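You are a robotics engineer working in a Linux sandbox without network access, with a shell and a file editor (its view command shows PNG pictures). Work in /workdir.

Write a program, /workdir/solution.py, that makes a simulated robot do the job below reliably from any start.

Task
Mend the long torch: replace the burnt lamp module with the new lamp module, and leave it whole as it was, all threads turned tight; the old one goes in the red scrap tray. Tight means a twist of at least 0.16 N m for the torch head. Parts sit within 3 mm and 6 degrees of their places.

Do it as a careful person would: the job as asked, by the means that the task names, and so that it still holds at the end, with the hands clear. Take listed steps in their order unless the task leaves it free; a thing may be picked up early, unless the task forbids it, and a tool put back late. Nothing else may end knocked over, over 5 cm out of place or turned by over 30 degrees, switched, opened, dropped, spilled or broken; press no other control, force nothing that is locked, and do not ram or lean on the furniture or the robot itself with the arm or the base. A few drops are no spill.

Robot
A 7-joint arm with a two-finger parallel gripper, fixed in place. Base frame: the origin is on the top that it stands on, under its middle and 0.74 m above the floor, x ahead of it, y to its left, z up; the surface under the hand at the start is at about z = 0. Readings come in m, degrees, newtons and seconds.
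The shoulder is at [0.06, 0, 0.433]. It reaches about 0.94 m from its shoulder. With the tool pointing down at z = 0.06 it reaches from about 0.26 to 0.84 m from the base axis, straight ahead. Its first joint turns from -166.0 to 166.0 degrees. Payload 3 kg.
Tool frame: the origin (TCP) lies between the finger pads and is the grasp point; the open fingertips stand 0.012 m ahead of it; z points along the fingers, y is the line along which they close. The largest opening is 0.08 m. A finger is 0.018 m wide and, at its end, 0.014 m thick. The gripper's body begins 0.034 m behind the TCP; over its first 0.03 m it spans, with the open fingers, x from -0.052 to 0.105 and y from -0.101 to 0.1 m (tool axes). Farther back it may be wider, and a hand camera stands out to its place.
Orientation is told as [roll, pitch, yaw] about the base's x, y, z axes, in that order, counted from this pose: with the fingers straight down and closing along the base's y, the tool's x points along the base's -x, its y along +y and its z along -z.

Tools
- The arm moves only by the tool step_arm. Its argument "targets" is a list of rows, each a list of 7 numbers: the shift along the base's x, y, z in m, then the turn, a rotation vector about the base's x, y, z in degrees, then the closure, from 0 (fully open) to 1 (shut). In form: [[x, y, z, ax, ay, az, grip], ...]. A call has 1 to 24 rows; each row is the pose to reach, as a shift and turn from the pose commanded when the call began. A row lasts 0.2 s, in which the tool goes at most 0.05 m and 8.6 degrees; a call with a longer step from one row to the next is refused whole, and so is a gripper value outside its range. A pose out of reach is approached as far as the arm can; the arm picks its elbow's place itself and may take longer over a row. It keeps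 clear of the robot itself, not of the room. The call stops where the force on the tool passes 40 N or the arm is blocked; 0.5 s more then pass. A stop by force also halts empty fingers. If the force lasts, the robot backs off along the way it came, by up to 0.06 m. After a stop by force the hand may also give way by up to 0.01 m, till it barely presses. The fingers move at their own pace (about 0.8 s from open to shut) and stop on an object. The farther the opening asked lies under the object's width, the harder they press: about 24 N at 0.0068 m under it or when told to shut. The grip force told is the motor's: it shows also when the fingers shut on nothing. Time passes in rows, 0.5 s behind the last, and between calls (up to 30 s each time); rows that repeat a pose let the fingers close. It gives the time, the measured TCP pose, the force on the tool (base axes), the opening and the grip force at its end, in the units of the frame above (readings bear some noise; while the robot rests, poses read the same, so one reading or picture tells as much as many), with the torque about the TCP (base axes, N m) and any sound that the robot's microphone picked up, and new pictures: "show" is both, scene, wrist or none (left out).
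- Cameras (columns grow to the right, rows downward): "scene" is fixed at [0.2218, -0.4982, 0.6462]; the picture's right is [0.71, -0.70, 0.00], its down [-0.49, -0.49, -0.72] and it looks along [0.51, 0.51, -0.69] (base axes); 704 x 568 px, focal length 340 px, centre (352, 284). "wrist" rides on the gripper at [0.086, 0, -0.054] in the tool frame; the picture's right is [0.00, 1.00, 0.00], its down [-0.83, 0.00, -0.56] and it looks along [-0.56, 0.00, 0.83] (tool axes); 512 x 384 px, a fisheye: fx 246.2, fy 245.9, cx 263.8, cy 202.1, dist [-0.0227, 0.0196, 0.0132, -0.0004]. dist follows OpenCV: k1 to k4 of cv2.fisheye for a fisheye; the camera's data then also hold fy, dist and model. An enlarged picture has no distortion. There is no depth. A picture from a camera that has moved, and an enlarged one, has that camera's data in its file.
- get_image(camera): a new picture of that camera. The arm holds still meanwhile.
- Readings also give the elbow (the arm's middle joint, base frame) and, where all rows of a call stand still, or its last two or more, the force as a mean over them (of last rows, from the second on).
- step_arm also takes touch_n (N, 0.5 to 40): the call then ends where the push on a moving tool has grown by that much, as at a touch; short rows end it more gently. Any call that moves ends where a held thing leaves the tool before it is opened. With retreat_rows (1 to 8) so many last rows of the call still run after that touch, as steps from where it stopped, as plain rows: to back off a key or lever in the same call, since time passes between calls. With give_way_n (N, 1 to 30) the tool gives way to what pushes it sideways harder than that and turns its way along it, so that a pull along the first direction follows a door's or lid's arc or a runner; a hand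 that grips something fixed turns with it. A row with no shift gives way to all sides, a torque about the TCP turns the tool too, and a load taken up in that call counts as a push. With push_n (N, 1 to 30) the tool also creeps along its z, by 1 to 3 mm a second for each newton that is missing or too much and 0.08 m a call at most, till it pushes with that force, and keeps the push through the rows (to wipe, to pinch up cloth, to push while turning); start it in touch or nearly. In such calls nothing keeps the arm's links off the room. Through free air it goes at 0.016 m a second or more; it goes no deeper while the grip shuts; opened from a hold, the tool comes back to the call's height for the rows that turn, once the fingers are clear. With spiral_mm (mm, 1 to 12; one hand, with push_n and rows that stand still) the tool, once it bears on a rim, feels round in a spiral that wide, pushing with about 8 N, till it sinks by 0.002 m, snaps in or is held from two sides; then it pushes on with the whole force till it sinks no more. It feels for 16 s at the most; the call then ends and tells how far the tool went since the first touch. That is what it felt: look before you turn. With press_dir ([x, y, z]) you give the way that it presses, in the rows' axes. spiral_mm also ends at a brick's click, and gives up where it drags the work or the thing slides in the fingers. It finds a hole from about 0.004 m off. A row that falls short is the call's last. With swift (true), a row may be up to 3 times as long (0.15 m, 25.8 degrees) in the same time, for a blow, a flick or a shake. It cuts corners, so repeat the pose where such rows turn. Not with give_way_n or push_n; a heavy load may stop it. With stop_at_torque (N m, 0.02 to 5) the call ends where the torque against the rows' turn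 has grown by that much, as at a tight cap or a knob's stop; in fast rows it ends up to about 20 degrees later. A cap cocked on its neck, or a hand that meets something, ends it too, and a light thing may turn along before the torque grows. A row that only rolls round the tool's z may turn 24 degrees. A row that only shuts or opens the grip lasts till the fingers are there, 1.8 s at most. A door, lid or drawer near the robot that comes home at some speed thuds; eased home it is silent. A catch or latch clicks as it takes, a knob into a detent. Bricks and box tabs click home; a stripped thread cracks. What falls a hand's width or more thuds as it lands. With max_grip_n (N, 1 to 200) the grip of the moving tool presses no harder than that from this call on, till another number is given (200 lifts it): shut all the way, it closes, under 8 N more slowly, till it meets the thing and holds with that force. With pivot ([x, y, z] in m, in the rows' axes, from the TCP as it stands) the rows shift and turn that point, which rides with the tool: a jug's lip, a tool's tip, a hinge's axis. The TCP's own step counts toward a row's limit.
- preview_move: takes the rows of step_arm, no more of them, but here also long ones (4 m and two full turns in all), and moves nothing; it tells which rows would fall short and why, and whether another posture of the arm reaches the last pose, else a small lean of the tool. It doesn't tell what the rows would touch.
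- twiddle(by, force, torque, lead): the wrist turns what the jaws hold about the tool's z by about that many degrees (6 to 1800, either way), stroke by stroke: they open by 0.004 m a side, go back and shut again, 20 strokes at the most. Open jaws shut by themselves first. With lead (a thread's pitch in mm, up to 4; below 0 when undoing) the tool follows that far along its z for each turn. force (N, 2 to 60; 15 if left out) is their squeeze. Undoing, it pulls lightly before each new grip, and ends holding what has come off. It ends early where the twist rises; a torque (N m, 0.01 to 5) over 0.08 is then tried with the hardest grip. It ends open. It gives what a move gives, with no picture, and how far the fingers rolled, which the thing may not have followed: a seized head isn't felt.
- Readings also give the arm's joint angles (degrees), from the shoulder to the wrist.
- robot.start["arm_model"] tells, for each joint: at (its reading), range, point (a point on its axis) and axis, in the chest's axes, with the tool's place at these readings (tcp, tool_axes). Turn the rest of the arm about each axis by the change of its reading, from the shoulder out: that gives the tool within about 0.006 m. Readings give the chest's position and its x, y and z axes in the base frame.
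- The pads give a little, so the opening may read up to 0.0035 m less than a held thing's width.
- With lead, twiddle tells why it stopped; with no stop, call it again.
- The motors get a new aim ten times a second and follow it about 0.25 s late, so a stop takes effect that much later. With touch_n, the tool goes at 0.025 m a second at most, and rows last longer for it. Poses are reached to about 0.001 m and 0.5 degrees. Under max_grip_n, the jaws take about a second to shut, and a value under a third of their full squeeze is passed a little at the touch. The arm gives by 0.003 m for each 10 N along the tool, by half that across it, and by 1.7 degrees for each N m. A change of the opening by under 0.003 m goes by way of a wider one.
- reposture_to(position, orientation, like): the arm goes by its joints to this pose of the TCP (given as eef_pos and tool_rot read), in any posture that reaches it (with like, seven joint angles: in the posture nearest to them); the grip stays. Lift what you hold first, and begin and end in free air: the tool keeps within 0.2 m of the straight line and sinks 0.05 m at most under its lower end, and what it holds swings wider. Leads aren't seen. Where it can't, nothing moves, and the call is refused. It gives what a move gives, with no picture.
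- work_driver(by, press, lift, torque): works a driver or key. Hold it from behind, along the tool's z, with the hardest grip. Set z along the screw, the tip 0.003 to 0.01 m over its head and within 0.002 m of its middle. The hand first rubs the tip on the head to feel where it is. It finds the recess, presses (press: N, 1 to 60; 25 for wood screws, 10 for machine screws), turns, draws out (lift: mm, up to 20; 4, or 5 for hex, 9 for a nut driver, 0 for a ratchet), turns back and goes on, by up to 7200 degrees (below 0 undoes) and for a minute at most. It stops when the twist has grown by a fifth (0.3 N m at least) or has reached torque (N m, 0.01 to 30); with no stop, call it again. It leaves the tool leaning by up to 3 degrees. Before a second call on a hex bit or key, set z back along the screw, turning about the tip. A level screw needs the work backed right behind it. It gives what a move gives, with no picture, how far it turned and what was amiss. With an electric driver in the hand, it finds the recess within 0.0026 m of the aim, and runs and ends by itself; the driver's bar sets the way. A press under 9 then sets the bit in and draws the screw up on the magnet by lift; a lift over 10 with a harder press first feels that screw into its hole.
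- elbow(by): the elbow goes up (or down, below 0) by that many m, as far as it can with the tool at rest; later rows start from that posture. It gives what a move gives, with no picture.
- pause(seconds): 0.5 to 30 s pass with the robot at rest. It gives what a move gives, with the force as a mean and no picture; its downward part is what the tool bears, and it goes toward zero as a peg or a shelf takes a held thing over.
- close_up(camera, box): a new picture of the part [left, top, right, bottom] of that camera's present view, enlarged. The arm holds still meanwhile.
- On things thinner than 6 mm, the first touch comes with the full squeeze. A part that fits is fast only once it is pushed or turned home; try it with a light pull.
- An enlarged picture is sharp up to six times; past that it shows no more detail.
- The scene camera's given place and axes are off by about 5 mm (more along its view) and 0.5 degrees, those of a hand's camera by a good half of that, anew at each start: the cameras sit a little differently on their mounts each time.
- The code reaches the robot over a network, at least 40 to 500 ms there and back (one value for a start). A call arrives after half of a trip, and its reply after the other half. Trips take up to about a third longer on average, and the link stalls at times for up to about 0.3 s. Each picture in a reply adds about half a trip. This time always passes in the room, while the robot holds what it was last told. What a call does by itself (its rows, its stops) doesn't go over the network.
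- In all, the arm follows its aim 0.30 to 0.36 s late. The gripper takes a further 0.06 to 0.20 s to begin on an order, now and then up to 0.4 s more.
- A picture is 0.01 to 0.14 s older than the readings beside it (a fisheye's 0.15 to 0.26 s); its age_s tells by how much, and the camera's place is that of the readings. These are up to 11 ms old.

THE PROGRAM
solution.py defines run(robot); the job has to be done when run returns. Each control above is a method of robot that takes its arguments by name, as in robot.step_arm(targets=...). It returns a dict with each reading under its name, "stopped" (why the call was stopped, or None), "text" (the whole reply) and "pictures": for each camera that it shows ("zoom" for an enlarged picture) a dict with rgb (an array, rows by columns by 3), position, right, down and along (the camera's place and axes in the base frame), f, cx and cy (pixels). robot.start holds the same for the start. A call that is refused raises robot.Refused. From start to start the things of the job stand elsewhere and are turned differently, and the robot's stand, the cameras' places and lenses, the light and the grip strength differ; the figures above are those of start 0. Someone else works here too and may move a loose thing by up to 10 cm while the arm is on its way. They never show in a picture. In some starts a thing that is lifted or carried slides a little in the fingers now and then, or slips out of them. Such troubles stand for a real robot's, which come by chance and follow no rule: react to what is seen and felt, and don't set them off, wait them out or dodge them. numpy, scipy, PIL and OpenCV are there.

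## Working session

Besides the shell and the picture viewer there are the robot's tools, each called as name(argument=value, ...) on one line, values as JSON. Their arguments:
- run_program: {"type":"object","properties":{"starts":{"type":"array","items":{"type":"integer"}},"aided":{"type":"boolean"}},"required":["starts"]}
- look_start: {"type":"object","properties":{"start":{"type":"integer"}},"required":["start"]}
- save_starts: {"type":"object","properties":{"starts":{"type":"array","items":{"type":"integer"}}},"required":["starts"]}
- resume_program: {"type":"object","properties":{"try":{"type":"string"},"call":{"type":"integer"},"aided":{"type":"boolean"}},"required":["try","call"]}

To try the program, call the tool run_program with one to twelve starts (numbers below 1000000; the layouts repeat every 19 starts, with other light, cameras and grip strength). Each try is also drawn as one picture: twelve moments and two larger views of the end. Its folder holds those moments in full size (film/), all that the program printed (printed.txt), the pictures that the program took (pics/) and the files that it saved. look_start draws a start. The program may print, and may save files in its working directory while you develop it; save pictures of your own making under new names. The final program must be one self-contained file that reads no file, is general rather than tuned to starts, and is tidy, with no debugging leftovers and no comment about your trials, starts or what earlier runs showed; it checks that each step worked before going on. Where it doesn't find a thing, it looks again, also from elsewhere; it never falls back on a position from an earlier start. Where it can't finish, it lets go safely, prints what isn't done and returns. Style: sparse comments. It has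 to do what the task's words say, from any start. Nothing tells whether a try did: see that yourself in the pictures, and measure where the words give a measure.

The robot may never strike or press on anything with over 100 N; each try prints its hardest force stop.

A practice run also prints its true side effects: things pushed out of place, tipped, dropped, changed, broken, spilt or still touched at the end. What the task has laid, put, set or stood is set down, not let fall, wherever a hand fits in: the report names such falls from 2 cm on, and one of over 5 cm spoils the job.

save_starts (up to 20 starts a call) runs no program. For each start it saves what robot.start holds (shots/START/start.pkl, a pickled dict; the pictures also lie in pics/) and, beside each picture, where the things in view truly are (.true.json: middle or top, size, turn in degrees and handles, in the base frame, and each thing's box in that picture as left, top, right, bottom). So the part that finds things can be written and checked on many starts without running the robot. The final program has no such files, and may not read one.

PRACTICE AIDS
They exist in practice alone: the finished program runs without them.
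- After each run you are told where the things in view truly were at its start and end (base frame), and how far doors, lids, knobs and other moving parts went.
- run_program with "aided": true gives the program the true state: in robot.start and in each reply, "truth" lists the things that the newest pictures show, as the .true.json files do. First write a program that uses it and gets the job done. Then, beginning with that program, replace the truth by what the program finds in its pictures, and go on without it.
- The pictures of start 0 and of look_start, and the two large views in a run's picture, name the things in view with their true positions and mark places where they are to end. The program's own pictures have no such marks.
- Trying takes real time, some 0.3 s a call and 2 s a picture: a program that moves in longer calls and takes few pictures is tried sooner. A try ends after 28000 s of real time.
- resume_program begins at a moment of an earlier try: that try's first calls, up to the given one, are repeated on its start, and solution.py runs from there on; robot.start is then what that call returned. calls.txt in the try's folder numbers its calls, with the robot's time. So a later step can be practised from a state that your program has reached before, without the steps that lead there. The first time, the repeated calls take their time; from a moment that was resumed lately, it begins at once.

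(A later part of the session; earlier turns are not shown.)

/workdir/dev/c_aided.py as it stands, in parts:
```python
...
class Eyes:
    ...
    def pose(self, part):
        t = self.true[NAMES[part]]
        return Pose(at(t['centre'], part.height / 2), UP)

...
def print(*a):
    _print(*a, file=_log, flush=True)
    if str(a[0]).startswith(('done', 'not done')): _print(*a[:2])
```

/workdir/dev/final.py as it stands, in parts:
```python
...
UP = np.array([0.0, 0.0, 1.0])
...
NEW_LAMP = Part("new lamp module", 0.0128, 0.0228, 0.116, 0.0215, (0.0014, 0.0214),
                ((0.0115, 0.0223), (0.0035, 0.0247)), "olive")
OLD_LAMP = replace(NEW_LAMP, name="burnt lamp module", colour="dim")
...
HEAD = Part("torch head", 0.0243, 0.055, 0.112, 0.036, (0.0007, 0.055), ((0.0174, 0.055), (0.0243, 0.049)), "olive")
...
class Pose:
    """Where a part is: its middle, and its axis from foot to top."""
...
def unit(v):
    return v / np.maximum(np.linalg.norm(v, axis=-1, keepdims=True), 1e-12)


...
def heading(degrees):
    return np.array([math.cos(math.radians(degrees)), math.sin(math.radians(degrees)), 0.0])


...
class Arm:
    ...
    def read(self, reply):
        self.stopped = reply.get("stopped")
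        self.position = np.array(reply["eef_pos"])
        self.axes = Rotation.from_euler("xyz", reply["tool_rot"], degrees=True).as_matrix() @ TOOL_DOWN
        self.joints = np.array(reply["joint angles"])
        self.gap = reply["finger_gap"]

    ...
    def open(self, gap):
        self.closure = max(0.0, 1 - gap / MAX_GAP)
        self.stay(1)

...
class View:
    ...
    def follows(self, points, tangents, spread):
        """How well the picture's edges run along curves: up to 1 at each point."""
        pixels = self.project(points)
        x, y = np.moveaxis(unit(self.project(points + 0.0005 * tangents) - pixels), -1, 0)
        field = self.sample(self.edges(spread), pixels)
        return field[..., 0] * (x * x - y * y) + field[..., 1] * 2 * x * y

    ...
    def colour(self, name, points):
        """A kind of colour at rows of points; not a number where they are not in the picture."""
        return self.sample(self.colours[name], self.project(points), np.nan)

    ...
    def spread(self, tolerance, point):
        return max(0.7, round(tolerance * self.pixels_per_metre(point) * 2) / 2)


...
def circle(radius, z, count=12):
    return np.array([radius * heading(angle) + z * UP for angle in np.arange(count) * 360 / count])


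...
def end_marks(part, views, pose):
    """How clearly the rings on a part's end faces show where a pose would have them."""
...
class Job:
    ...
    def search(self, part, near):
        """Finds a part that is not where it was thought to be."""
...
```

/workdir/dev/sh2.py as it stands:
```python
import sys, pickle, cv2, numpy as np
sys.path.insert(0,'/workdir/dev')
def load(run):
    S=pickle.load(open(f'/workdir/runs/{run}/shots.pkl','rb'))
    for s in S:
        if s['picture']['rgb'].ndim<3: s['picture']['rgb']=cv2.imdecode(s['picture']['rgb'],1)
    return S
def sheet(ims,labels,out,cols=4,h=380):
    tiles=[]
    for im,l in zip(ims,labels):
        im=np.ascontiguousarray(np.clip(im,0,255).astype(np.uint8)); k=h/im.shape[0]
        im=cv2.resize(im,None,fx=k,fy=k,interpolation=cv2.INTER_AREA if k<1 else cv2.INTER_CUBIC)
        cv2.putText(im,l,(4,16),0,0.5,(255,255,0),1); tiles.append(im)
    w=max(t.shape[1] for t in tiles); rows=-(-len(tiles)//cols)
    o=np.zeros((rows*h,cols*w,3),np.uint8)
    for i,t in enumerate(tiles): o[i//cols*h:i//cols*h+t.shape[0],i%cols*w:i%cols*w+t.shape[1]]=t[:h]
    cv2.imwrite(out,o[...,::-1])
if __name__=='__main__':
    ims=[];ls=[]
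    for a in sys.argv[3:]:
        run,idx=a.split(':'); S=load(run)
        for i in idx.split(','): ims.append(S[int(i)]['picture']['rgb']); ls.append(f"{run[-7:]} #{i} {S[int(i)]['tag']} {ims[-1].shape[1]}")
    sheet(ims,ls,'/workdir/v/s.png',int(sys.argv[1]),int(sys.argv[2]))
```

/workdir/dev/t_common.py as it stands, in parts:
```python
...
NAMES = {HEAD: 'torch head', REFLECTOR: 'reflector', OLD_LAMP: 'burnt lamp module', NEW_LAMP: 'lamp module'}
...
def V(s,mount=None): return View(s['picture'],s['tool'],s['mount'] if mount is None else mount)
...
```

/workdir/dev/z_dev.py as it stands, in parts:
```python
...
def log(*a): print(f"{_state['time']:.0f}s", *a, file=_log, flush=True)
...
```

View /workdir/v/s.png

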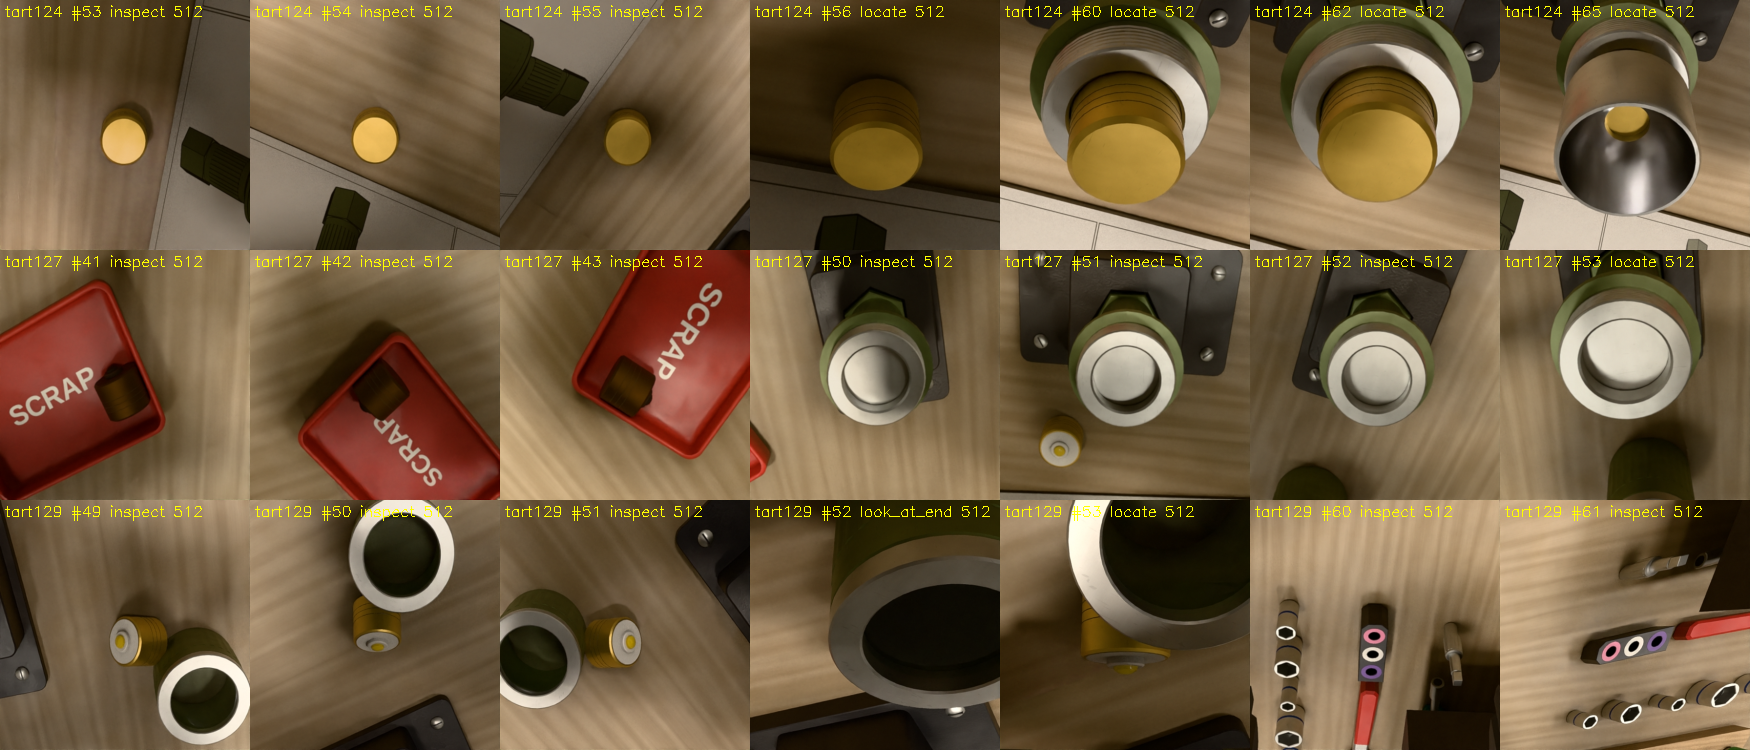

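```bash
cd /workdir; cat dev/t_mo.py; tail -12 runs/019_start126/calls.txt; tail -5 runs/019_start126/log.txt | cut -c1-260; grep -c REFUSED runs/01[239]_*/log.txt | grep -v ":0"; grep -h REFUSED runs/01[239]_*/log.txt | cut -c1-200 | head; sed -n '/^322s/p;/^341s/p;/^361s/p;/^381s/p;/^458s/p' runs/019_start127/log.txt | grep free | cut -c1-100; python3 - <<'E'
import sys; sys.path.insert(0,'/workdir/dev')
from sh2 import load
S=load('019_start126'); print(S[-1]['true']['reflector']); print([ (s['tag'],s['tool'][0].round(3)) for s in S[-7:]])
E
```

```text
exec(open('/workdir/dev/t_common.py').read())
import re
for run in sys.argv[1:]:
    S=load(run); j,W=scene(S); part=NEW_LAMP; seen=0
    byname={p.name:p for p in NAMES}; last=None; todo=[]
    for l in open(f'/workdir/runs/{run}/log.txt'):
        m=re.search(r'SEARCH (.*?) \[',l)
        if m: part=byname[m[1]]
        m=re.search(r'free #(\d+)',l)
        if m and int(m[1])!=last and S[int(m[1])]['tag']=='inspect': last=int(m[1]); todo.append((last,part))
    done=[]
    for i,part in todo:
        s=S[i]; pt=s['args'][0]
        if any(p is part and np.linalg.norm(pt-x)<0.004 for p,x in done): continue
        done.append((part,pt))
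        j.places={p:Pose(np.array(s['true'][n]['centre']),UP) for p,n in NAMES.items() if p is not part and n in s['true']}
        idx=[k for k in range(i-4,i+1) if S[k]['tag']=='inspect' and len(S[k]['args'])>1 and np.allclose(S[k]['args'][0],pt)]
        Z=[V(S[k]) for k in idx]; Z=[z for z in Z if z.sees(pt,j.obstacles())]
        if len(Z)<2: continue
        floors=np.arange(part.seat,j.rim()+0.005,0.005) if pt[2]>0.1 else (0,0.006); t0=time.time()
        fits=[fit_free(part,Z,resting_states(part,pt,floors,t,0.012)) for t in (0,20,45,70,90)]
        raw=max(q for p,q in fits)
        fits=[(p,q) for p,q in fits if j.could_rest(part,p) and has_colour(part,Z,p)]
        p,q=max(fits,key=lambda f:f[1],default=(None,0)); t=s['true'][NAMES[part]]
        there=np.linalg.norm(np.array(t['centre'])-pt)<0.03
        mk=[round(end_marks(part,Z,x),2) for x in (p,Pose(p.centre,-p.axis))] if p else None
        print(run[-2:],i,part.name[:9],'THERE' if there else 'no   ',len(Z),f'raw {raw:.2f} q {q:.2f}',*((P(p),np.array(mk),t['centre'],t.get('tilt'),t.get('yaw')) if there or q>0.33 else ()),f'{time.time()-t0:.0f}s',flush=True)
112 202.7 s get_image
113 206.2 s reposture_to
114 207.5 s step_arm
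115 207.5 s get_image
116 211.0 s reposture_to
117 212.3 s step_arm
118 212.4 s get_image
119 217.7 s step_arm
120 219.2 s reposture_to
121 220.1 s step_arm
122 221.6 s step_arm
123 222.7 s step_arm
197s   inspected False None true [0.307, -0.026, 0.019] tilt 90 yaw -15.0
212s   tray #25 [284.3, -496.9] 42 q 0.44 [0.288, -0.5, 0.004]
212s   guesses #25 [[305.6, -30.0], [322.1, -471.0], [363.4, 158.3]] true [0.307, -0.026, 0.019] tilt 90 yaw -15.0
220s    stop: stopped in row 2: the arm was blocked (arm near the robot's body); the commanded pose is n [0.0, -0.3, 0.6]
223s cpu 30
runs/019_start121/log.txt:1
286s REFUSED reposture_to it found no way there; nothing moved
322s     free #43 3 [399.3, 129.7, 14.9] tilt 7 dir -123 q 0.37
322s     free #43 3 [399.3, 129.8, 15.2] tilt 7 dir -119 q 0.37
322s     free #43 3 [400.0, 128.4, 13.7] tilt 51 dir 118 q 0.34
322s     free #43 3 [398.9, 129.5, 22.0] tilt 70 dir 112 q 0.33
322s     free #43 3 [400.1, 126.3, 19.8] tilt 88 dir 111 q 0.30
341s     free #46 3 [399.2, 129.7, 15.1] tilt 10 dir -116 q 0.38
341s     free #46 3 [399.2, 129.7, 15.4] tilt 10 dir -116 q 0.38
341s     free #46 3 [398.2, 129.1, 16.4] tilt 47 dir 15 q 0.31
341s     free #46 3 [399.0, 129.3, 21.5] tilt 69 dir 112 q 0.33
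341s     free #46 3 [400.3, 126.1, 19.1] tilt 88 dir 111 q 0.31
361s     free #49 3 [438.0, 141.3, 12.6] tilt 7 dir 45 q 0.20
361s     free #49 3 [432.8, 140.6, 16.2] tilt 23 dir 151 q 0.20
361s     free #49 3 [434.7, 141.0, 22.6] tilt 35 dir 174 q 0.21
361s     free #49 3 [435.7, 142.8, 23.4] tilt 60 dir 21 q 0.23
361s     free #49 3 [423.2, 135.3, 9.6] tilt 89 dir 110 q 0.22
381s     free #52 3 [332.6, 319.9, 128.5] tilt 19 dir 174 q 0.43
381s     free #52 3 [334.0, 318.4, 128.7] tilt 22 dir -82 q 0.43
381s     free #52 3 [334.5, 321.4, 133.4] tilt 41 dir -173 q 0.30
381s     free #52 3 [334.3, 317.2, 134.2] tilt 62 dir 142 q 0.24
381s     free #52 3 [332.8, 319.5, 129.9] tilt 107 dir 115 q 0.23
458s     free #63 3 [398.8, 129.7, 16.3] tilt 10 dir -116 q 0.37
458s     free #63 3 [400.2, 129.9, 16.6] tilt 15 dir -144 q 0.35
458s     free #63 3 [399.7, 128.3, 15.4] tilt 53 dir 117 q 0.35
458s     free #63 3 [398.5, 129.6, 20.0] tilt 68 dir 111 q 0.33
458s     free #63 3 [398.1, 129.0, 18.4] tilt 93 dir 21 q 0.50
{'name': 'reflector', 'centre': [0.307, -0.026, 0.019], 'size': [0.038, 0.038, 0.028], 'yaw': -15.0, 'tilt': 90, 'foot_top_z': [-0.001, 0.039]}
[('in_hand', array([ 0.27 , -0.285,  0.189])), ('inspect', array([ 0.27 , -0.284,  0.31 ])), ('inspect', array([ 0.27 , -0.284,  0.31 ])), ('inspect', array([ 0.27 , -0.284,  0.31 ])), ('search', array([ 0.275, -0.266,  0.33 ])), ('search', array([ 0.275, -0.266,  0.33 ])), ('search', array([ 0.275, -0.266,  0.33 ]))]
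```

View /workdir/runs/019_start126/film.png

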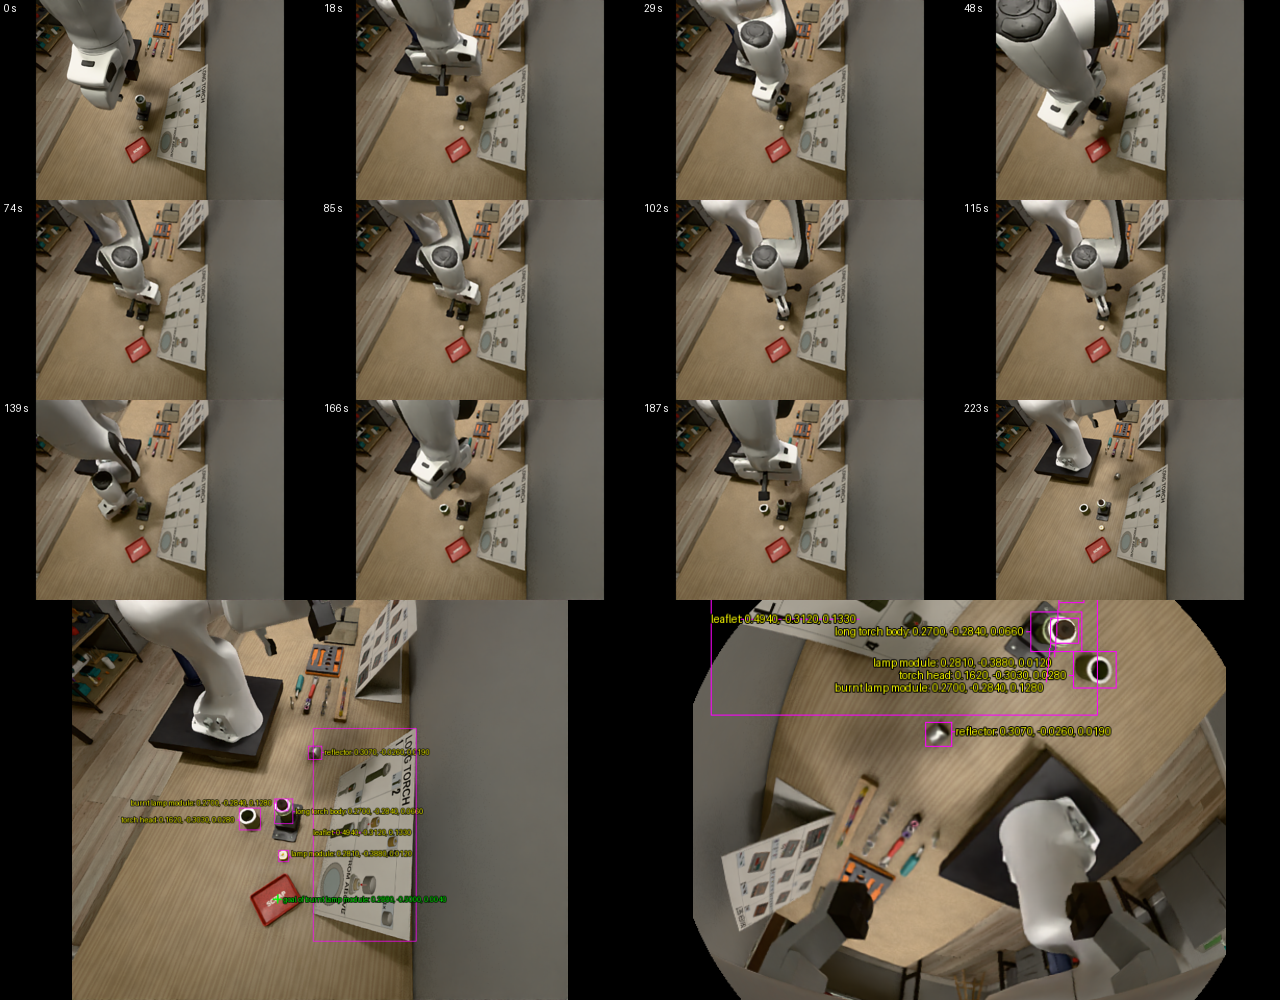

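```bash
cd /workdir; cat > dev/t_set.py <<'E'
# gathers locate views with their fitted pose and the truth into one small file
exec(open('/workdir/dev/t_common.py').read())
import re
out=[]
for run in sorted(r.split('/')[-1] for r in glob.glob('/workdir/runs/01[239]_*')):
    try: S=pickle.load(open(f'/workdir/runs/{run}/shots.pkl','rb'))
    except Exception: continue
    for l in open(f'/workdir/runs/{run}/log.txt'):
        m=re.search(r'nearby #(\d+) (.*?) \[(.*?)\] tilt (\d+) dir (-?\d+) q (\S+) true \[(.*?)\] tilt (\d+)',l)
        if not m or m[2] in ('bezel','neck'): continue
        c=np.array(eval(m[3]))/1000; t=float(m[4]); ax=math.sin(math.radians(t))*heading(float(m[5]))+math.cos(math.radians(t))*UP
        if t in (0,180): ax=np.round(ax)
        s=dict(S[int(m[1])]); s.pop('true')
        out.append(dict(run=run,i=int(m[1]),name=m[2],c=c,ax=ax,q=float(m[6]),tc=np.array(eval(m[7])),tt=float(m[8]),shot=s))
pickle.dump(out,open('/workdir/dev/locates.pkl','wb')); print(len(out))
E
python3 dev/t_set.py
cat > dev/t_or.py <<'E'
exec(open('/workdir/dev/t_common.py').read())
L=pickle.load(open('/workdir/dev/locates.pkl','rb')); by={p.name:p for p in NAMES}
def colour_marks(part,views,pose,r):
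    side = unit(np.cross(pose.axis, [0.3, 0.9, 0.1])); ring = circle(1, 0, 48)[None, :, :2] @ [side, np.cross(pose.axis, side)]
    tot,w=0,0.01
    for v in views:
        for end in (-1,1):
            mid=pose.centre+end*part.height/2*pose.axis; f=unit(v.origin-mid)@pose.axis*end
            if f>0: tot+=f*f*end*(0.5-np.nanmean(v.colour('olive',mid+r*ring))); w+=f*f
    return tot/w
rows={}
for d in L:
    part=by[d['name']]
    if part is OLD_LAMP or d['q']<0.39 or np.linalg.norm(d['c']-d['tc'])>0.005: continue
    s=d['shot']; s['picture']['rgb']=cv2.imdecode(s['picture']['rgb'],1); v=V(s); p=Pose(d['c'],d['ax']); wrong=abs(p.tilt-d['tt'])>90
    if wrong: p=Pose(p.centre,-p.axis)
    fl=Pose(p.centre,-p.axis); face=unit(v.origin-p.centre)@p.axis
    e=end_marks(part,[v],p)-end_marks(part,[v],fl)
    r={NEW_LAMP:0.008,HEAD:0.0228}.get(part); c=colour_marks(part,[v],p,r)*2 if r else 0
    rows.setdefault((part.name,int(round(p.tilt/45)*45)),[]).append((round(e,2),round(c,2),round(face,2),d['run'][1:3]+'/'+d['run'][9:]+'#'+str(d['i'])))
    s['picture']['rgb']=None
for k,v in sorted(rows.items()):
    v=[(float(a),float(b),float(c),d) for a,b,c,d in v]
    print(k,len(v),'lowest rings',sorted(v)[:4]); print('      lowest colour',sorted(v,key=lambda x:x[1])[:4])
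E
python3 dev/t_or.py 2>&1 | cut -c1-260
```

```text
314
/workdir/dev/t_or.py:9: RuntimeWarning: Mean of empty slice
  if f>0: tot+=f*f*end*(0.5-np.nanmean(v.colour('olive',mid+r*ring))); w+=f*f
('new lamp module', 0) 64 lowest rings [(0.43, 0.98, 0.82, '13/50#36'), (0.56, nan, 0.97, '13/66#50'), (0.58, 0.99, 0.96, '19/129#39'), (0.59, nan, 0.99, '13/61#51')]
      lowest colour [(0.61, 0.78, 0.55, '13/63#35'), (0.67, 0.97, 0.62, '13/63#39'), (0.69, 0.98, 0.82, '13/42#47'), (0.76, 0.98, 0.82, '13/42#51')]
('new lamp module', 90) 3 lowest rings [(0.17, 0.48, 0.17, '13/61#38'), (0.54, 0.17, 0.82, '13/61#47'), (0.64, 0.53, 0.7, '13/66#46')]
      lowest colour [(0.54, 0.17, 0.82, '13/61#47'), (0.17, 0.48, 0.17, '13/61#38'), (0.64, 0.53, 0.7, '13/66#46')]
('new lamp module', 180) 3 lowest rings [(-0.02, 0.98, -0.78, '19/124#60'), (0.01, 0.98, -0.77, '19/124#56'), (0.02, 0.99, -0.86, '19/124#62')]
      lowest colour [(0.01, 0.98, -0.77, '19/124#56'), (-0.02, 0.98, -0.78, '19/124#60'), (0.02, 0.99, -0.86, '19/124#62')]
('reflector', 0) 110 lowest rings [(0.21, 0.0, 0.99, '13/60#31'), (0.26, 0.0, 0.99, '19/121#90'), (0.36, 0.0, 0.88, '13/48#38'), (0.4, 0.0, 0.88, '19/120#68')]
      lowest colour [(0.71, 0.0, 0.8, '13/42#18'), (0.65, 0.0, 0.8, '13/42#26'), (0.62, 0.0, 0.8, '13/42#34'), (0.71, 0.0, 0.79, '13/42#38')]
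('reflector', 90) 2 lowest rings [(0.53, 0.0, 0.8, '13/60#27'), (0.72, 0.0, 0.83, '19/121#86')]
      lowest colour [(0.53, 0.0, 0.8, '13/60#27'), (0.72, 0.0, 0.83, '19/121#86')]
('reflector', 180) 1 lowest rings [(0.33, 0.0, -0.49, '19/121#26')]
      lowest colour [(0.33, 0.0, -0.49, '19/121#26')]
('torch head', 0) 49 lowest rings [(0.55, 0.99, 1.0, '19/129#26'), (0.57, 0.97, 0.81, '13/66#61'), (0.57, 0.97, 0.82, '13/66#21'), (0.61, 0.94, 0.81, '13/66#25')]
      lowest colour [(0.66, 0.73, 0.83, '13/64#71'), (0.66, 0.89, 0.82, '13/48#17'), (0.63, 0.9, 0.82, '19/132#17'), (0.67, 0.94, 0.83, '13/48#37')]
('torch head', 90) 13 lowest rings [(-0.06, 0.92, -0.5, '19/132#73'), (-0.02, 0.93, -0.55, '19/123#56'), (-0.01, 0.95, -0.64, '13/65#22'), (0.0, 0.0, -0.08, '19/123#65')]
      lowest colour [(0.44, -0.98, 0.83, '13/65#31'), (0.43, -0.98, 0.83, '19/120#22'), (0.43, -0.98, 0.84, '19/132#89'), (0.45, -0.88, 0.84, '19/125#25')]
```

```bash
cd /workdir; cat > dev/t_or2.py <<'E'
exec(open('/workdir/dev/t_common.py').read())
L=pickle.load(open('/workdir/dev/locates.pkl','rb')); by={p.name:p for p in NAMES}
ims=[];ls=[]; rs=np.arange(0.016,0.0246,0.0005); print(' '*22,(rs*1000).round(1))
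for d in L:
    part=by[d['name']]
    if part is not HEAD or d['q']<0.39 or np.linalg.norm(d['c']-d['tc'])>0.005 or d['tt']<45: continue
    s=d['shot']; s['picture']['rgb']=cv2.imdecode(s['picture']['rgb'],1); v=V(s); p=Pose(d['c'],d['ax']); face=unit(v.origin-p.centre)@p.axis
    if abs(face)<0.3: continue
    end=np.sign(face); side = unit(np.cross(p.axis, [0.3, 0.9, 0.1])); ring = circle(1, 0, 48)[None, :, :2] @ [side, np.cross(p.axis, side)]
    mid=p.centre+end*part.height/2*p.axis
    print(f"{d['run'][1:3]}/{d['run'][9:]}#{d['i']} {face:.2f}".ljust(20),' '.join(f'{v.follows(mid+r*ring,np.cross(p.axis,ring),v.spread(0.0003,mid)).mean():5.2f}' for r in rs))
E
python3 dev/t_or2.py 2>&1 | cut -c1-200; grep -h -B2 -A1 -E "inspected True" runs/01[39]_*/log.txt | grep -E "marks" | awk '{print $3}' | paste - - | awk '{d=$1-$2; if (d<0) d=-d; if (d<0.2) printf "%s/%s ", $1,$2}'
```

```text
                       [16.  16.5 17.  17.5 18.  18.5 19.  19.5 20.  20.5 21.  21.5 22.  22.5
 23.  23.5 24.  24.5]
13/64#22 -0.55        0.19  0.18  0.17  0.16  0.15  0.15  0.16  0.19  0.22  0.25  0.29  0.36  0.45  0.52  0.52  0.44  0.35  0.30
13/64#31 -0.55        0.15  0.14  0.14  0.12  0.14  0.16  0.17  0.18  0.20  0.24  0.28  0.34  0.43  0.53  0.55  0.47  0.34  0.26
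13/65#22 -0.64        0.15  0.21  0.25  0.26  0.25  0.22  0.20  0.20  0.22  0.26  0.31  0.39  0.48  0.51  0.49  0.47  0.46  0.45
13/65#31 0.83         0.03  0.12  0.42  0.73  0.66  0.45  0.28  0.13  0.04  0.01  0.01  0.02  0.00  0.00  0.07  0.36  0.67  0.66
19/120#22 0.83        0.05  0.13  0.44  0.71  0.65  0.48  0.22  0.07  0.01 -0.00 -0.01 -0.00 -0.00 -0.00  0.06  0.31  0.61  0.66
19/123#56 -0.55       0.25  0.27  0.28  0.27  0.23  0.20  0.19  0.21  0.24  0.30  0.40  0.49  0.51  0.51  0.50  0.46  0.42  0.38
19/125#25 0.84        0.08  0.13  0.42  0.74  0.68  0.50  0.23  0.06  0.01  0.00 -0.00 -0.01 -0.00  0.00  0.06  0.29  0.59  0.63
19/129#22 0.84        0.05  0.12  0.48  0.80  0.68  0.40  0.19  0.05  0.00 -0.01 -0.01  0.00  0.01  0.02  0.08  0.37  0.67  0.61
19/132#73 -0.50       0.30  0.31  0.32  0.32  0.29  0.25  0.22  0.19  0.19  0.25  0.35  0.47  0.54  0.53  0.52  0.53  0.50  0.42
19/132#74 -0.47       0.26  0.23  0.20  0.18  0.17  0.15  0.13  0.14  0.16  0.21  0.30  0.41  0.51  0.57  0.58  0.55  0.46  0.37
19/132#89 0.84        0.10  0.14  0.40  0.73  0.66  0.38  0.20  0.06  0.01  0.01  0.01  0.03  0.03  0.02  0.07  0.37  0.62  0.57
-0.03/0.13 0.01/-0.04 0.02/-0.01 0.06/0.20 0.03/0.15 0.12/-0.05 -0.06/0.00 -0.02/0.00 0.04/0.00 -0.13/0.00 0.02/-0.01 -0.08/0.00 0.44/0.26 0.45/0.32 0.18/0.00 -0.09/-0.17 
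```

```bash
cd /workdir; cp dev/final_014.py solution.py; ls dev; wc -l dev/a_core.py dev/b_view.py dev/b2_find.py dev/d_job.py dev/z_dev.py; cat dev/build.sh; cat dev/ed.py; ls | head -50
```

```text
a_core.py
b2_find.py
b_view.py
base.py
build.sh
c_aided.py
cam.py
d_job.py
ed.py
final.py
final_014.py
kin.py
layouts.py
locates.pkl
m011.pkl
mont.py
mounts.pkl
old
probe.py
sh2.py
sh3.py
sh4.py
shots.py
t_115.py
t_bare.py
t_blob.py
t_cal.py
t_cal2.py
t_col.py
t_common.py
t_e.py
t_fit.py
t_g.py
t_look.py
t_ly.py
t_mc.py
t_mo.py
t_n.py
t_or.py
t_or2.py
t_p51.py
t_pc.py
t_plan.py
t_prof.py
t_rel.py
t_set.py
t_surv.py
t_torch.py
t_w.py
t_wall.py
z_dev.py
  326 dev/a_core.py
  161 dev/b_view.py
  345 dev/b2_find.py
  654 dev/d_job.py
   90 dev/z_dev.py
 1576 total
#!/bin/bash
cd /workdir; cat dev/a_core.py dev/b_view.py dev/b2_find.py dev/d_job.py > dev/final.py
if [ "$1" = dev ]; then cat dev/final.py dev/z_dev.py > solution.py; [ -n "$2" ] && echo "FORCE.update($2)" >> solution.py; else cp dev/final.py solution.py; fi
cd /tmp && python3 -c "exec(open('/workdir/solution.py').read())" && wc -l /workdir/solution.py
def sub(p,a,b):
    s=open(p).read(); assert s.count(a)==1,(p,a,s.count(a)); open(p,'w').write(s.replace(a,b))
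def cut(p,a,z,b):
    s=open(p).read(); i=s.index(a); j=s.index(z,i); open(p,'w').write(s[:i]+b+s[j:])
A,B,F,D,Z=['/workdir/dev/'+n+'.py' for n in ('a_core','b_view','b2_find','d_job','z_dev')]
dev
pics
runs
shots
solution.py
start0
v
```

```bash
cd /workdir; cat dev/a_core.py
```

```text
"""Replaces the burnt lamp module of the long torch."""
import math
from dataclasses import dataclass, replace
from functools import cached_property

import cv2
import numpy as np
from scipy.optimize import least_squares
from scipy.spatial.transform import Rotation

UP = np.array([0.0, 0.0, 1.0])
TOOL_DOWN = np.diag([-1.0, 1.0, -1.0])
MAX_GAP = 0.08

THREAD_PITCH = 0.0015
THREAD_TURN = 1090
TIGHT_TORQUE = 0.26
GOOD_FIT = 0.39
LOOKOUT = 0.33
TRAY_SIZE = (0.110, 0.085, 0.022)
TRAY_FLOOR = 0.004
LEAFLET_WIDTH, LEAFLET_RUN, LEAFLET_HEIGHT = 0.42, 0.145, 0.265


@dataclass(frozen=True)
class Part:
    """A cylinder whose foot is at seat in the torch. Its other heights count from its foot."""
    name: str
    radius: float
    height: float
    seat: float
    grasp: float
    rims: tuple  # heights of its two edges
    rings: tuple  # radius and height of other circles that show on it
    colour: str = None

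    @property
    def plain(self):
        return replace(self, rings=())


NEW_LAMP = Part("new lamp module", 0.0128, 0.0228, 0.116, 0.0215, (0.0014, 0.0214),
                ((0.0115, 0.0223), (0.0035, 0.0247)), "olive")
OLD_LAMP = replace(NEW_LAMP, name="burnt lamp module", colour="dim")
REFLECTOR = Part("reflector", 0.0187, 0.028, 0.132, 0.017, (0.0006, 0.028), ((0.0175, 0.0282), (0.0142, 0.0)))
HEAD = Part("torch head", 0.0243, 0.055, 0.112, 0.036, (0.0007, 0.055), ((0.0174, 0.055), (0.0243, 0.049)), "olive")
BEZEL = Part("bezel", 0.0242, 0.006, 0.161, 0.0, (0.0001, 0.006), ((0.0174, 0.006),))
NECK = Part("neck", 0.0194, 0.0115, 0.113, 0.0, (0.0115,), ((0.0141, 0.0115), (0.024, 0.0)))


@dataclass
class Pose:
    """Where a part is: its middle, and its axis from foot to top."""
    centre: np.ndarray
    axis: np.ndarray

    @property
    def tilt(self):
        return math.degrees(math.acos(np.clip(self.axis[2], -1, 1)))


class Failure(Exception):
    pass


def unit(v):
    return v / np.maximum(np.linalg.norm(v, axis=-1, keepdims=True), 1e-12)


def at(xy, z):
    return np.array([xy[0], xy[1], z])


def heading(degrees):
    return np.array([math.cos(math.radians(degrees)), math.sin(math.radians(degrees)), 0.0])


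def bearing(v):
    return math.degrees(math.atan2(v[1], v[0]))


def wrap(degrees, middle=0.0):
    return (degrees - middle + 180) % 360 - 180 + middle


def extent(part, cosine):
    """Half of a part's size along a direction that has this cosine with its axis."""
    return part.height / 2 * abs(cosine) + part.radius * math.sqrt(max(0.0, 1 - cosine ** 2))


def rims(part, pose):
    side = unit(np.cross(pose.axis, [0.3, 0.9, 0.1]))
    angles = np.radians(np.arange(0, 360, 20))[:, None]
    ring = part.radius * (np.cos(angles) * side + np.sin(angles) * np.cross(pose.axis, side))
    return np.vstack([pose.centre + ring + end * part.height * pose.axis for end in (-0.5, 0.5)])


def tool_axes(yaw, lean=0.0):
    """The tool pointing down; a positive lean raises its camera side."""
    return Rotation.from_euler("yz", [lean, yaw], degrees=True).as_matrix() @ TOOL_DOWN


# ---------------------------------------------------------------- room for the hand

def box_points(low, high, step=0.011):
    axes = [np.linspace(a, b, math.ceil(abs(b - a) / step) + 1) for a, b in zip(low, high)]
    points = np.stack(np.meshgrid(*axes), -1).reshape(-1, 3)
    return points[(np.isclose(points, low) | np.isclose(points, high)).any(1)]


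HAND_POINTS = np.vstack([box_points(*corners) for corners in (
    ((-0.022, -0.102, -0.060), (0.022, 0.102, -0.034)),
    ((-0.027, -0.102, -0.085), (0.027, 0.102, -0.060)),
    ((-0.031, -0.102, -0.115), (0.031, 0.102, -0.085)),
    ((-0.052, -0.016, -0.083), (-0.027, 0.016, -0.044)),
    ((0.030, -0.008, -0.100), (0.055, 0.008, -0.078)),
    ((0.055, -0.008, -0.088), (0.078, 0.008, -0.068)),
    ((0.076, -0.016, -0.082), (0.108, 0.016, -0.048)),
    ((-0.044, -0.030, -0.165), (0.044, 0.030, -0.110)),
    ((-0.035, -0.093, -0.150), (0.035, 0.044, -0.110)))])


def finger_points(gap):
    finger = np.vstack([box_points((-0.009, gap / 2, -0.012), (0.009, gap / 2 + 0.015, 0.012)),
                        box_points((-0.010, gap / 2 + 0.01, -0.034), (0.010, gap / 2 + 0.027, -0.012))])
    return np.vstack([finger, finger * [1, -1, 1]])


def local(points, xy, angle):
    d, along = points[..., :2] - xy[:2], heading(angle)
    return d @ along[:2], d @ [-along[1], along[0]], points[..., 2]


def outside(*excesses):
    excess = np.stack(excesses)
    return np.linalg.norm(np.maximum(excess, 0), axis=0) + np.minimum(excess.max(0), 0)


def cylinder(pose, radius, height):
    def distance(p):
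        along = (p - pose.centre) @ pose.axis
        across = np.linalg.norm(p - pose.centre - along[..., None] * pose.axis, axis=-1)
        return outside(across - radius, abs(along) - height / 2)
    return distance


def column(xy, radius, bottom, top):
    return cylinder(Pose(at(xy, (bottom + top) / 2), UP), radius, top - bottom)


def block(xy, angle, length, width, top):
    def distance(p):
        u, v, z = local(p, xy, angle)
        return outside(abs(u) - length / 2, abs(v) - width / 2, z - top)
    return distance


def tray_walls(xy, angle):
    def distance(p):
        u, v, z = local(p, xy, angle)
        rim = outside(abs(u) - TRAY_SIZE[0] / 2, abs(v) - TRAY_SIZE[1] / 2)
        return outside(abs(rim + 0.002) - 0.002, z - TRAY_SIZE[2])
    return distance


def leaflet_wedge(xy, angle):
    def distance(p):
        u, v, z = local(p, xy, angle)
        face = (z * LEAFLET_RUN - v * LEAFLET_HEIGHT) / math.hypot(LEAFLET_RUN, LEAFLET_HEIGHT)
        return outside(abs(u) - LEAFLET_WIDTH / 2, np.maximum.reduce([face, z - LEAFLET_HEIGHT, v - 0.2]))
    return distance


def wall_face(xy, angle):
    return lambda p: -local(p, xy, angle)[1]


ROBOT_STAND = block(np.array([-0.02, 0.03]), 0, 0.37, 0.39, 0.1)


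def clearance(points, obstacles):
    return min(float(distance(points).min()) for distance in obstacles)


# ---------------------------------------------------------------- the arm

class Kinematics:
    def __init__(self, start):
        model = start["arm_model"]
        chest, axes = np.array(start["chest position"]), np.array(start["chest axes"])
        self.zero = np.array(model["at"])
        self.limits = np.array(model["range"])
        self.points = chest + np.array(model["point"]) @ axes
        self.axes = unit(np.array(model["axis"]) @ axes)
        self.tcp = chest + np.array(model["tcp"]) @ axes
        self.tool = (np.array(model["tool_axes"]) @ axes).T
        self.shoulder = self.points[0]

    def forward(self, q):
        turn, shift, points, axes = np.eye(3), np.zeros(3), [], []
        for point, axis, angle in zip(self.points, self.axes, np.radians(q - self.zero)):
            points.append(turn @ point + shift)
            axes.append(turn @ axis)
            step = cv2.Rodrigues(axes[-1] * angle)[0]
            turn, shift = step @ turn, step @ (shift - points[-1]) + points[-1]
        return turn @ self.tcp + shift, turn @ self.tool, np.array(points), np.array(axes)

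    def solve(self, position, axes, seed=None):
        """Joint angles for a pose, elbow up unless a seed says otherwise; None if out of reach."""
        if seed is None:
            swing = bearing(position - self.shoulder)
            yaw = bearing(axes[:, 1]) - 90
            seed = [swing, 15, 0, 135, 0, 30, wrap(swing - yaw, self.limits[6].mean())]
        q = np.array(seed, float)
        for _ in range(40):
            tcp, tool, points, joints = self.forward(q)
            error = np.r_[position - tcp, Rotation.from_matrix(axes @ tool.T).as_rotvec()]
            if np.linalg.norm(error) < 2e-4:
                inside = (q > self.limits[:, 0] + 2) & (q < self.limits[:, 1] - 2)
                return q if inside.all() else None
            jacobian = np.hstack([np.cross(joints, tcp - points), joints]).T
            step = np.degrees(jacobian.T @ np.linalg.solve(jacobian @ jacobian.T + 1e-4 * np.eye(6), error))
            q += step / max(1.0, abs(step).max() / 15)
        return None

    def wrist_clearance(self, q, obstacles):
        tcp, tool, points, _ = self.forward(q)
        centres = np.vstack([np.linspace(points[3], points[4], 6), tcp - 0.21 * tool[:, 2]])
        return min(clearance(centres, obstacles), centres[:, 2].min()) - 0.07


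class Arm:
    """Moves the tool, keeping track of the commanded pose."""

    def __init__(self, robot):
        self.robot = robot
        self.kinematics = Kinematics(robot.start)
        self.closure = 0.0
        self.read(robot.start)
        self.aim, self.aim_axes = self.position, self.axes

    def read(self, reply):
        self.stopped = reply.get("stopped")
        self.position = np.array(reply["eef_pos"])
        self.axes = Rotation.from_euler("xyz", reply["tool_rot"], degrees=True).as_matrix() @ TOOL_DOWN
        self.joints = np.array(reply["joint angles"])
        self.gap = reply["finger_gap"]

    def rows(self, shifts, turns, **options):
        """Runs rows; tells whether they all ran."""
        targets = [[*map(float, shift), *map(float, turn), self.closure] for shift, turn in zip(shifts, turns)]
        reply = self.robot.step_arm(targets=targets, **options)
        self.read(reply)
        if self.stopped or "out of reach" in reply["text"] or "push_n" in options:
            self.aim, self.aim_axes = self.position, self.axes
            return False
        self.aim = self.aim + shifts[-1]
        self.aim_axes = Rotation.from_rotvec(turns[-1], degrees=True).as_matrix() @ self.aim_axes
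        return True

    def stay(self, count, **options):
        return self.rows(np.zeros((count, 3)), np.zeros((count, 3)), **options)

    def line(self, position, axes=None, step=0.025, settle=1, **options):
        axes = self.aim_axes if axes is None else axes
        while True:
            shift = position - self.aim
            turn = Rotation.from_matrix(axes @ self.aim_axes.T).as_rotvec(degrees=True)
            count = max(1, math.ceil(max(np.linalg.norm(shift) / step, np.linalg.norm(turn) / 6)))
            shares = np.minimum(np.arange(1, count + settle + 1)[:24] / count, 1)[:, None]
            if not self.rows(shares * shift, shares * turn, **options):
                return False
            if shares[-1, 0] == 1:
                return True

    def exactly(self, position, axes):
        """Goes to a pose and takes out what the arm falls short of it."""
        if not self.line(position, axes, step=0.015, settle=3):
            return False
        for _ in range(2):
            error = position - self.position
            if np.linalg.norm(error[:2]) < 0.0004:
                break
            self.line(self.aim + np.clip(error, -0.002, 0.002), settle=2)
        return True

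    def repose(self, position, axes, joints):
        angles = Rotation.from_matrix(axes @ TOOL_DOWN).as_euler("xyz", degrees=True)
        try:
            self.read(self.robot.reposture_to(position=position.tolist(), orientation=angles.tolist(),
                                              like=joints.tolist()))
        except self.robot.Refused:
            self.stopped = None
            return False
        arrived = not self.stopped and np.linalg.norm(self.position - position) < 0.005
        self.aim, self.aim_axes = (position, axes) if arrived else (self.position, self.axes)
        return arrived

    def roll(self, degrees, rise=0.0, pace=12, **options):
        """Turns about the vertical; tells whether the turn was completed."""
        count = math.ceil(abs(degrees) / pace)
        for first in range(0, count, 24):
            shares = np.arange(1, min(24, count - first) + 1)[:, None] / count
            if not self.rows(shares * UP * rise, shares * UP * degrees, **options):
                return False
        return True

    def open(self, gap):
        self.closure = max(0.0, 1 - gap / MAX_GAP)
        self.stay(1)

    def shut(self, force):
        self.closure = 1.0
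        self.stay(1, max_grip_n=force)

    def pause(self, seconds):
        reply = self.robot.pause(seconds=seconds)
        self.read(reply)
        return reply

    def load(self):
        reply = self.pause(1.0)
        return -reply.get("mean force", reply["contact_force"])[2]

    def twist(self):
        return float(np.mean([self.pause(0.5)["wrist_torque"][2] for _ in range(3)]))
```

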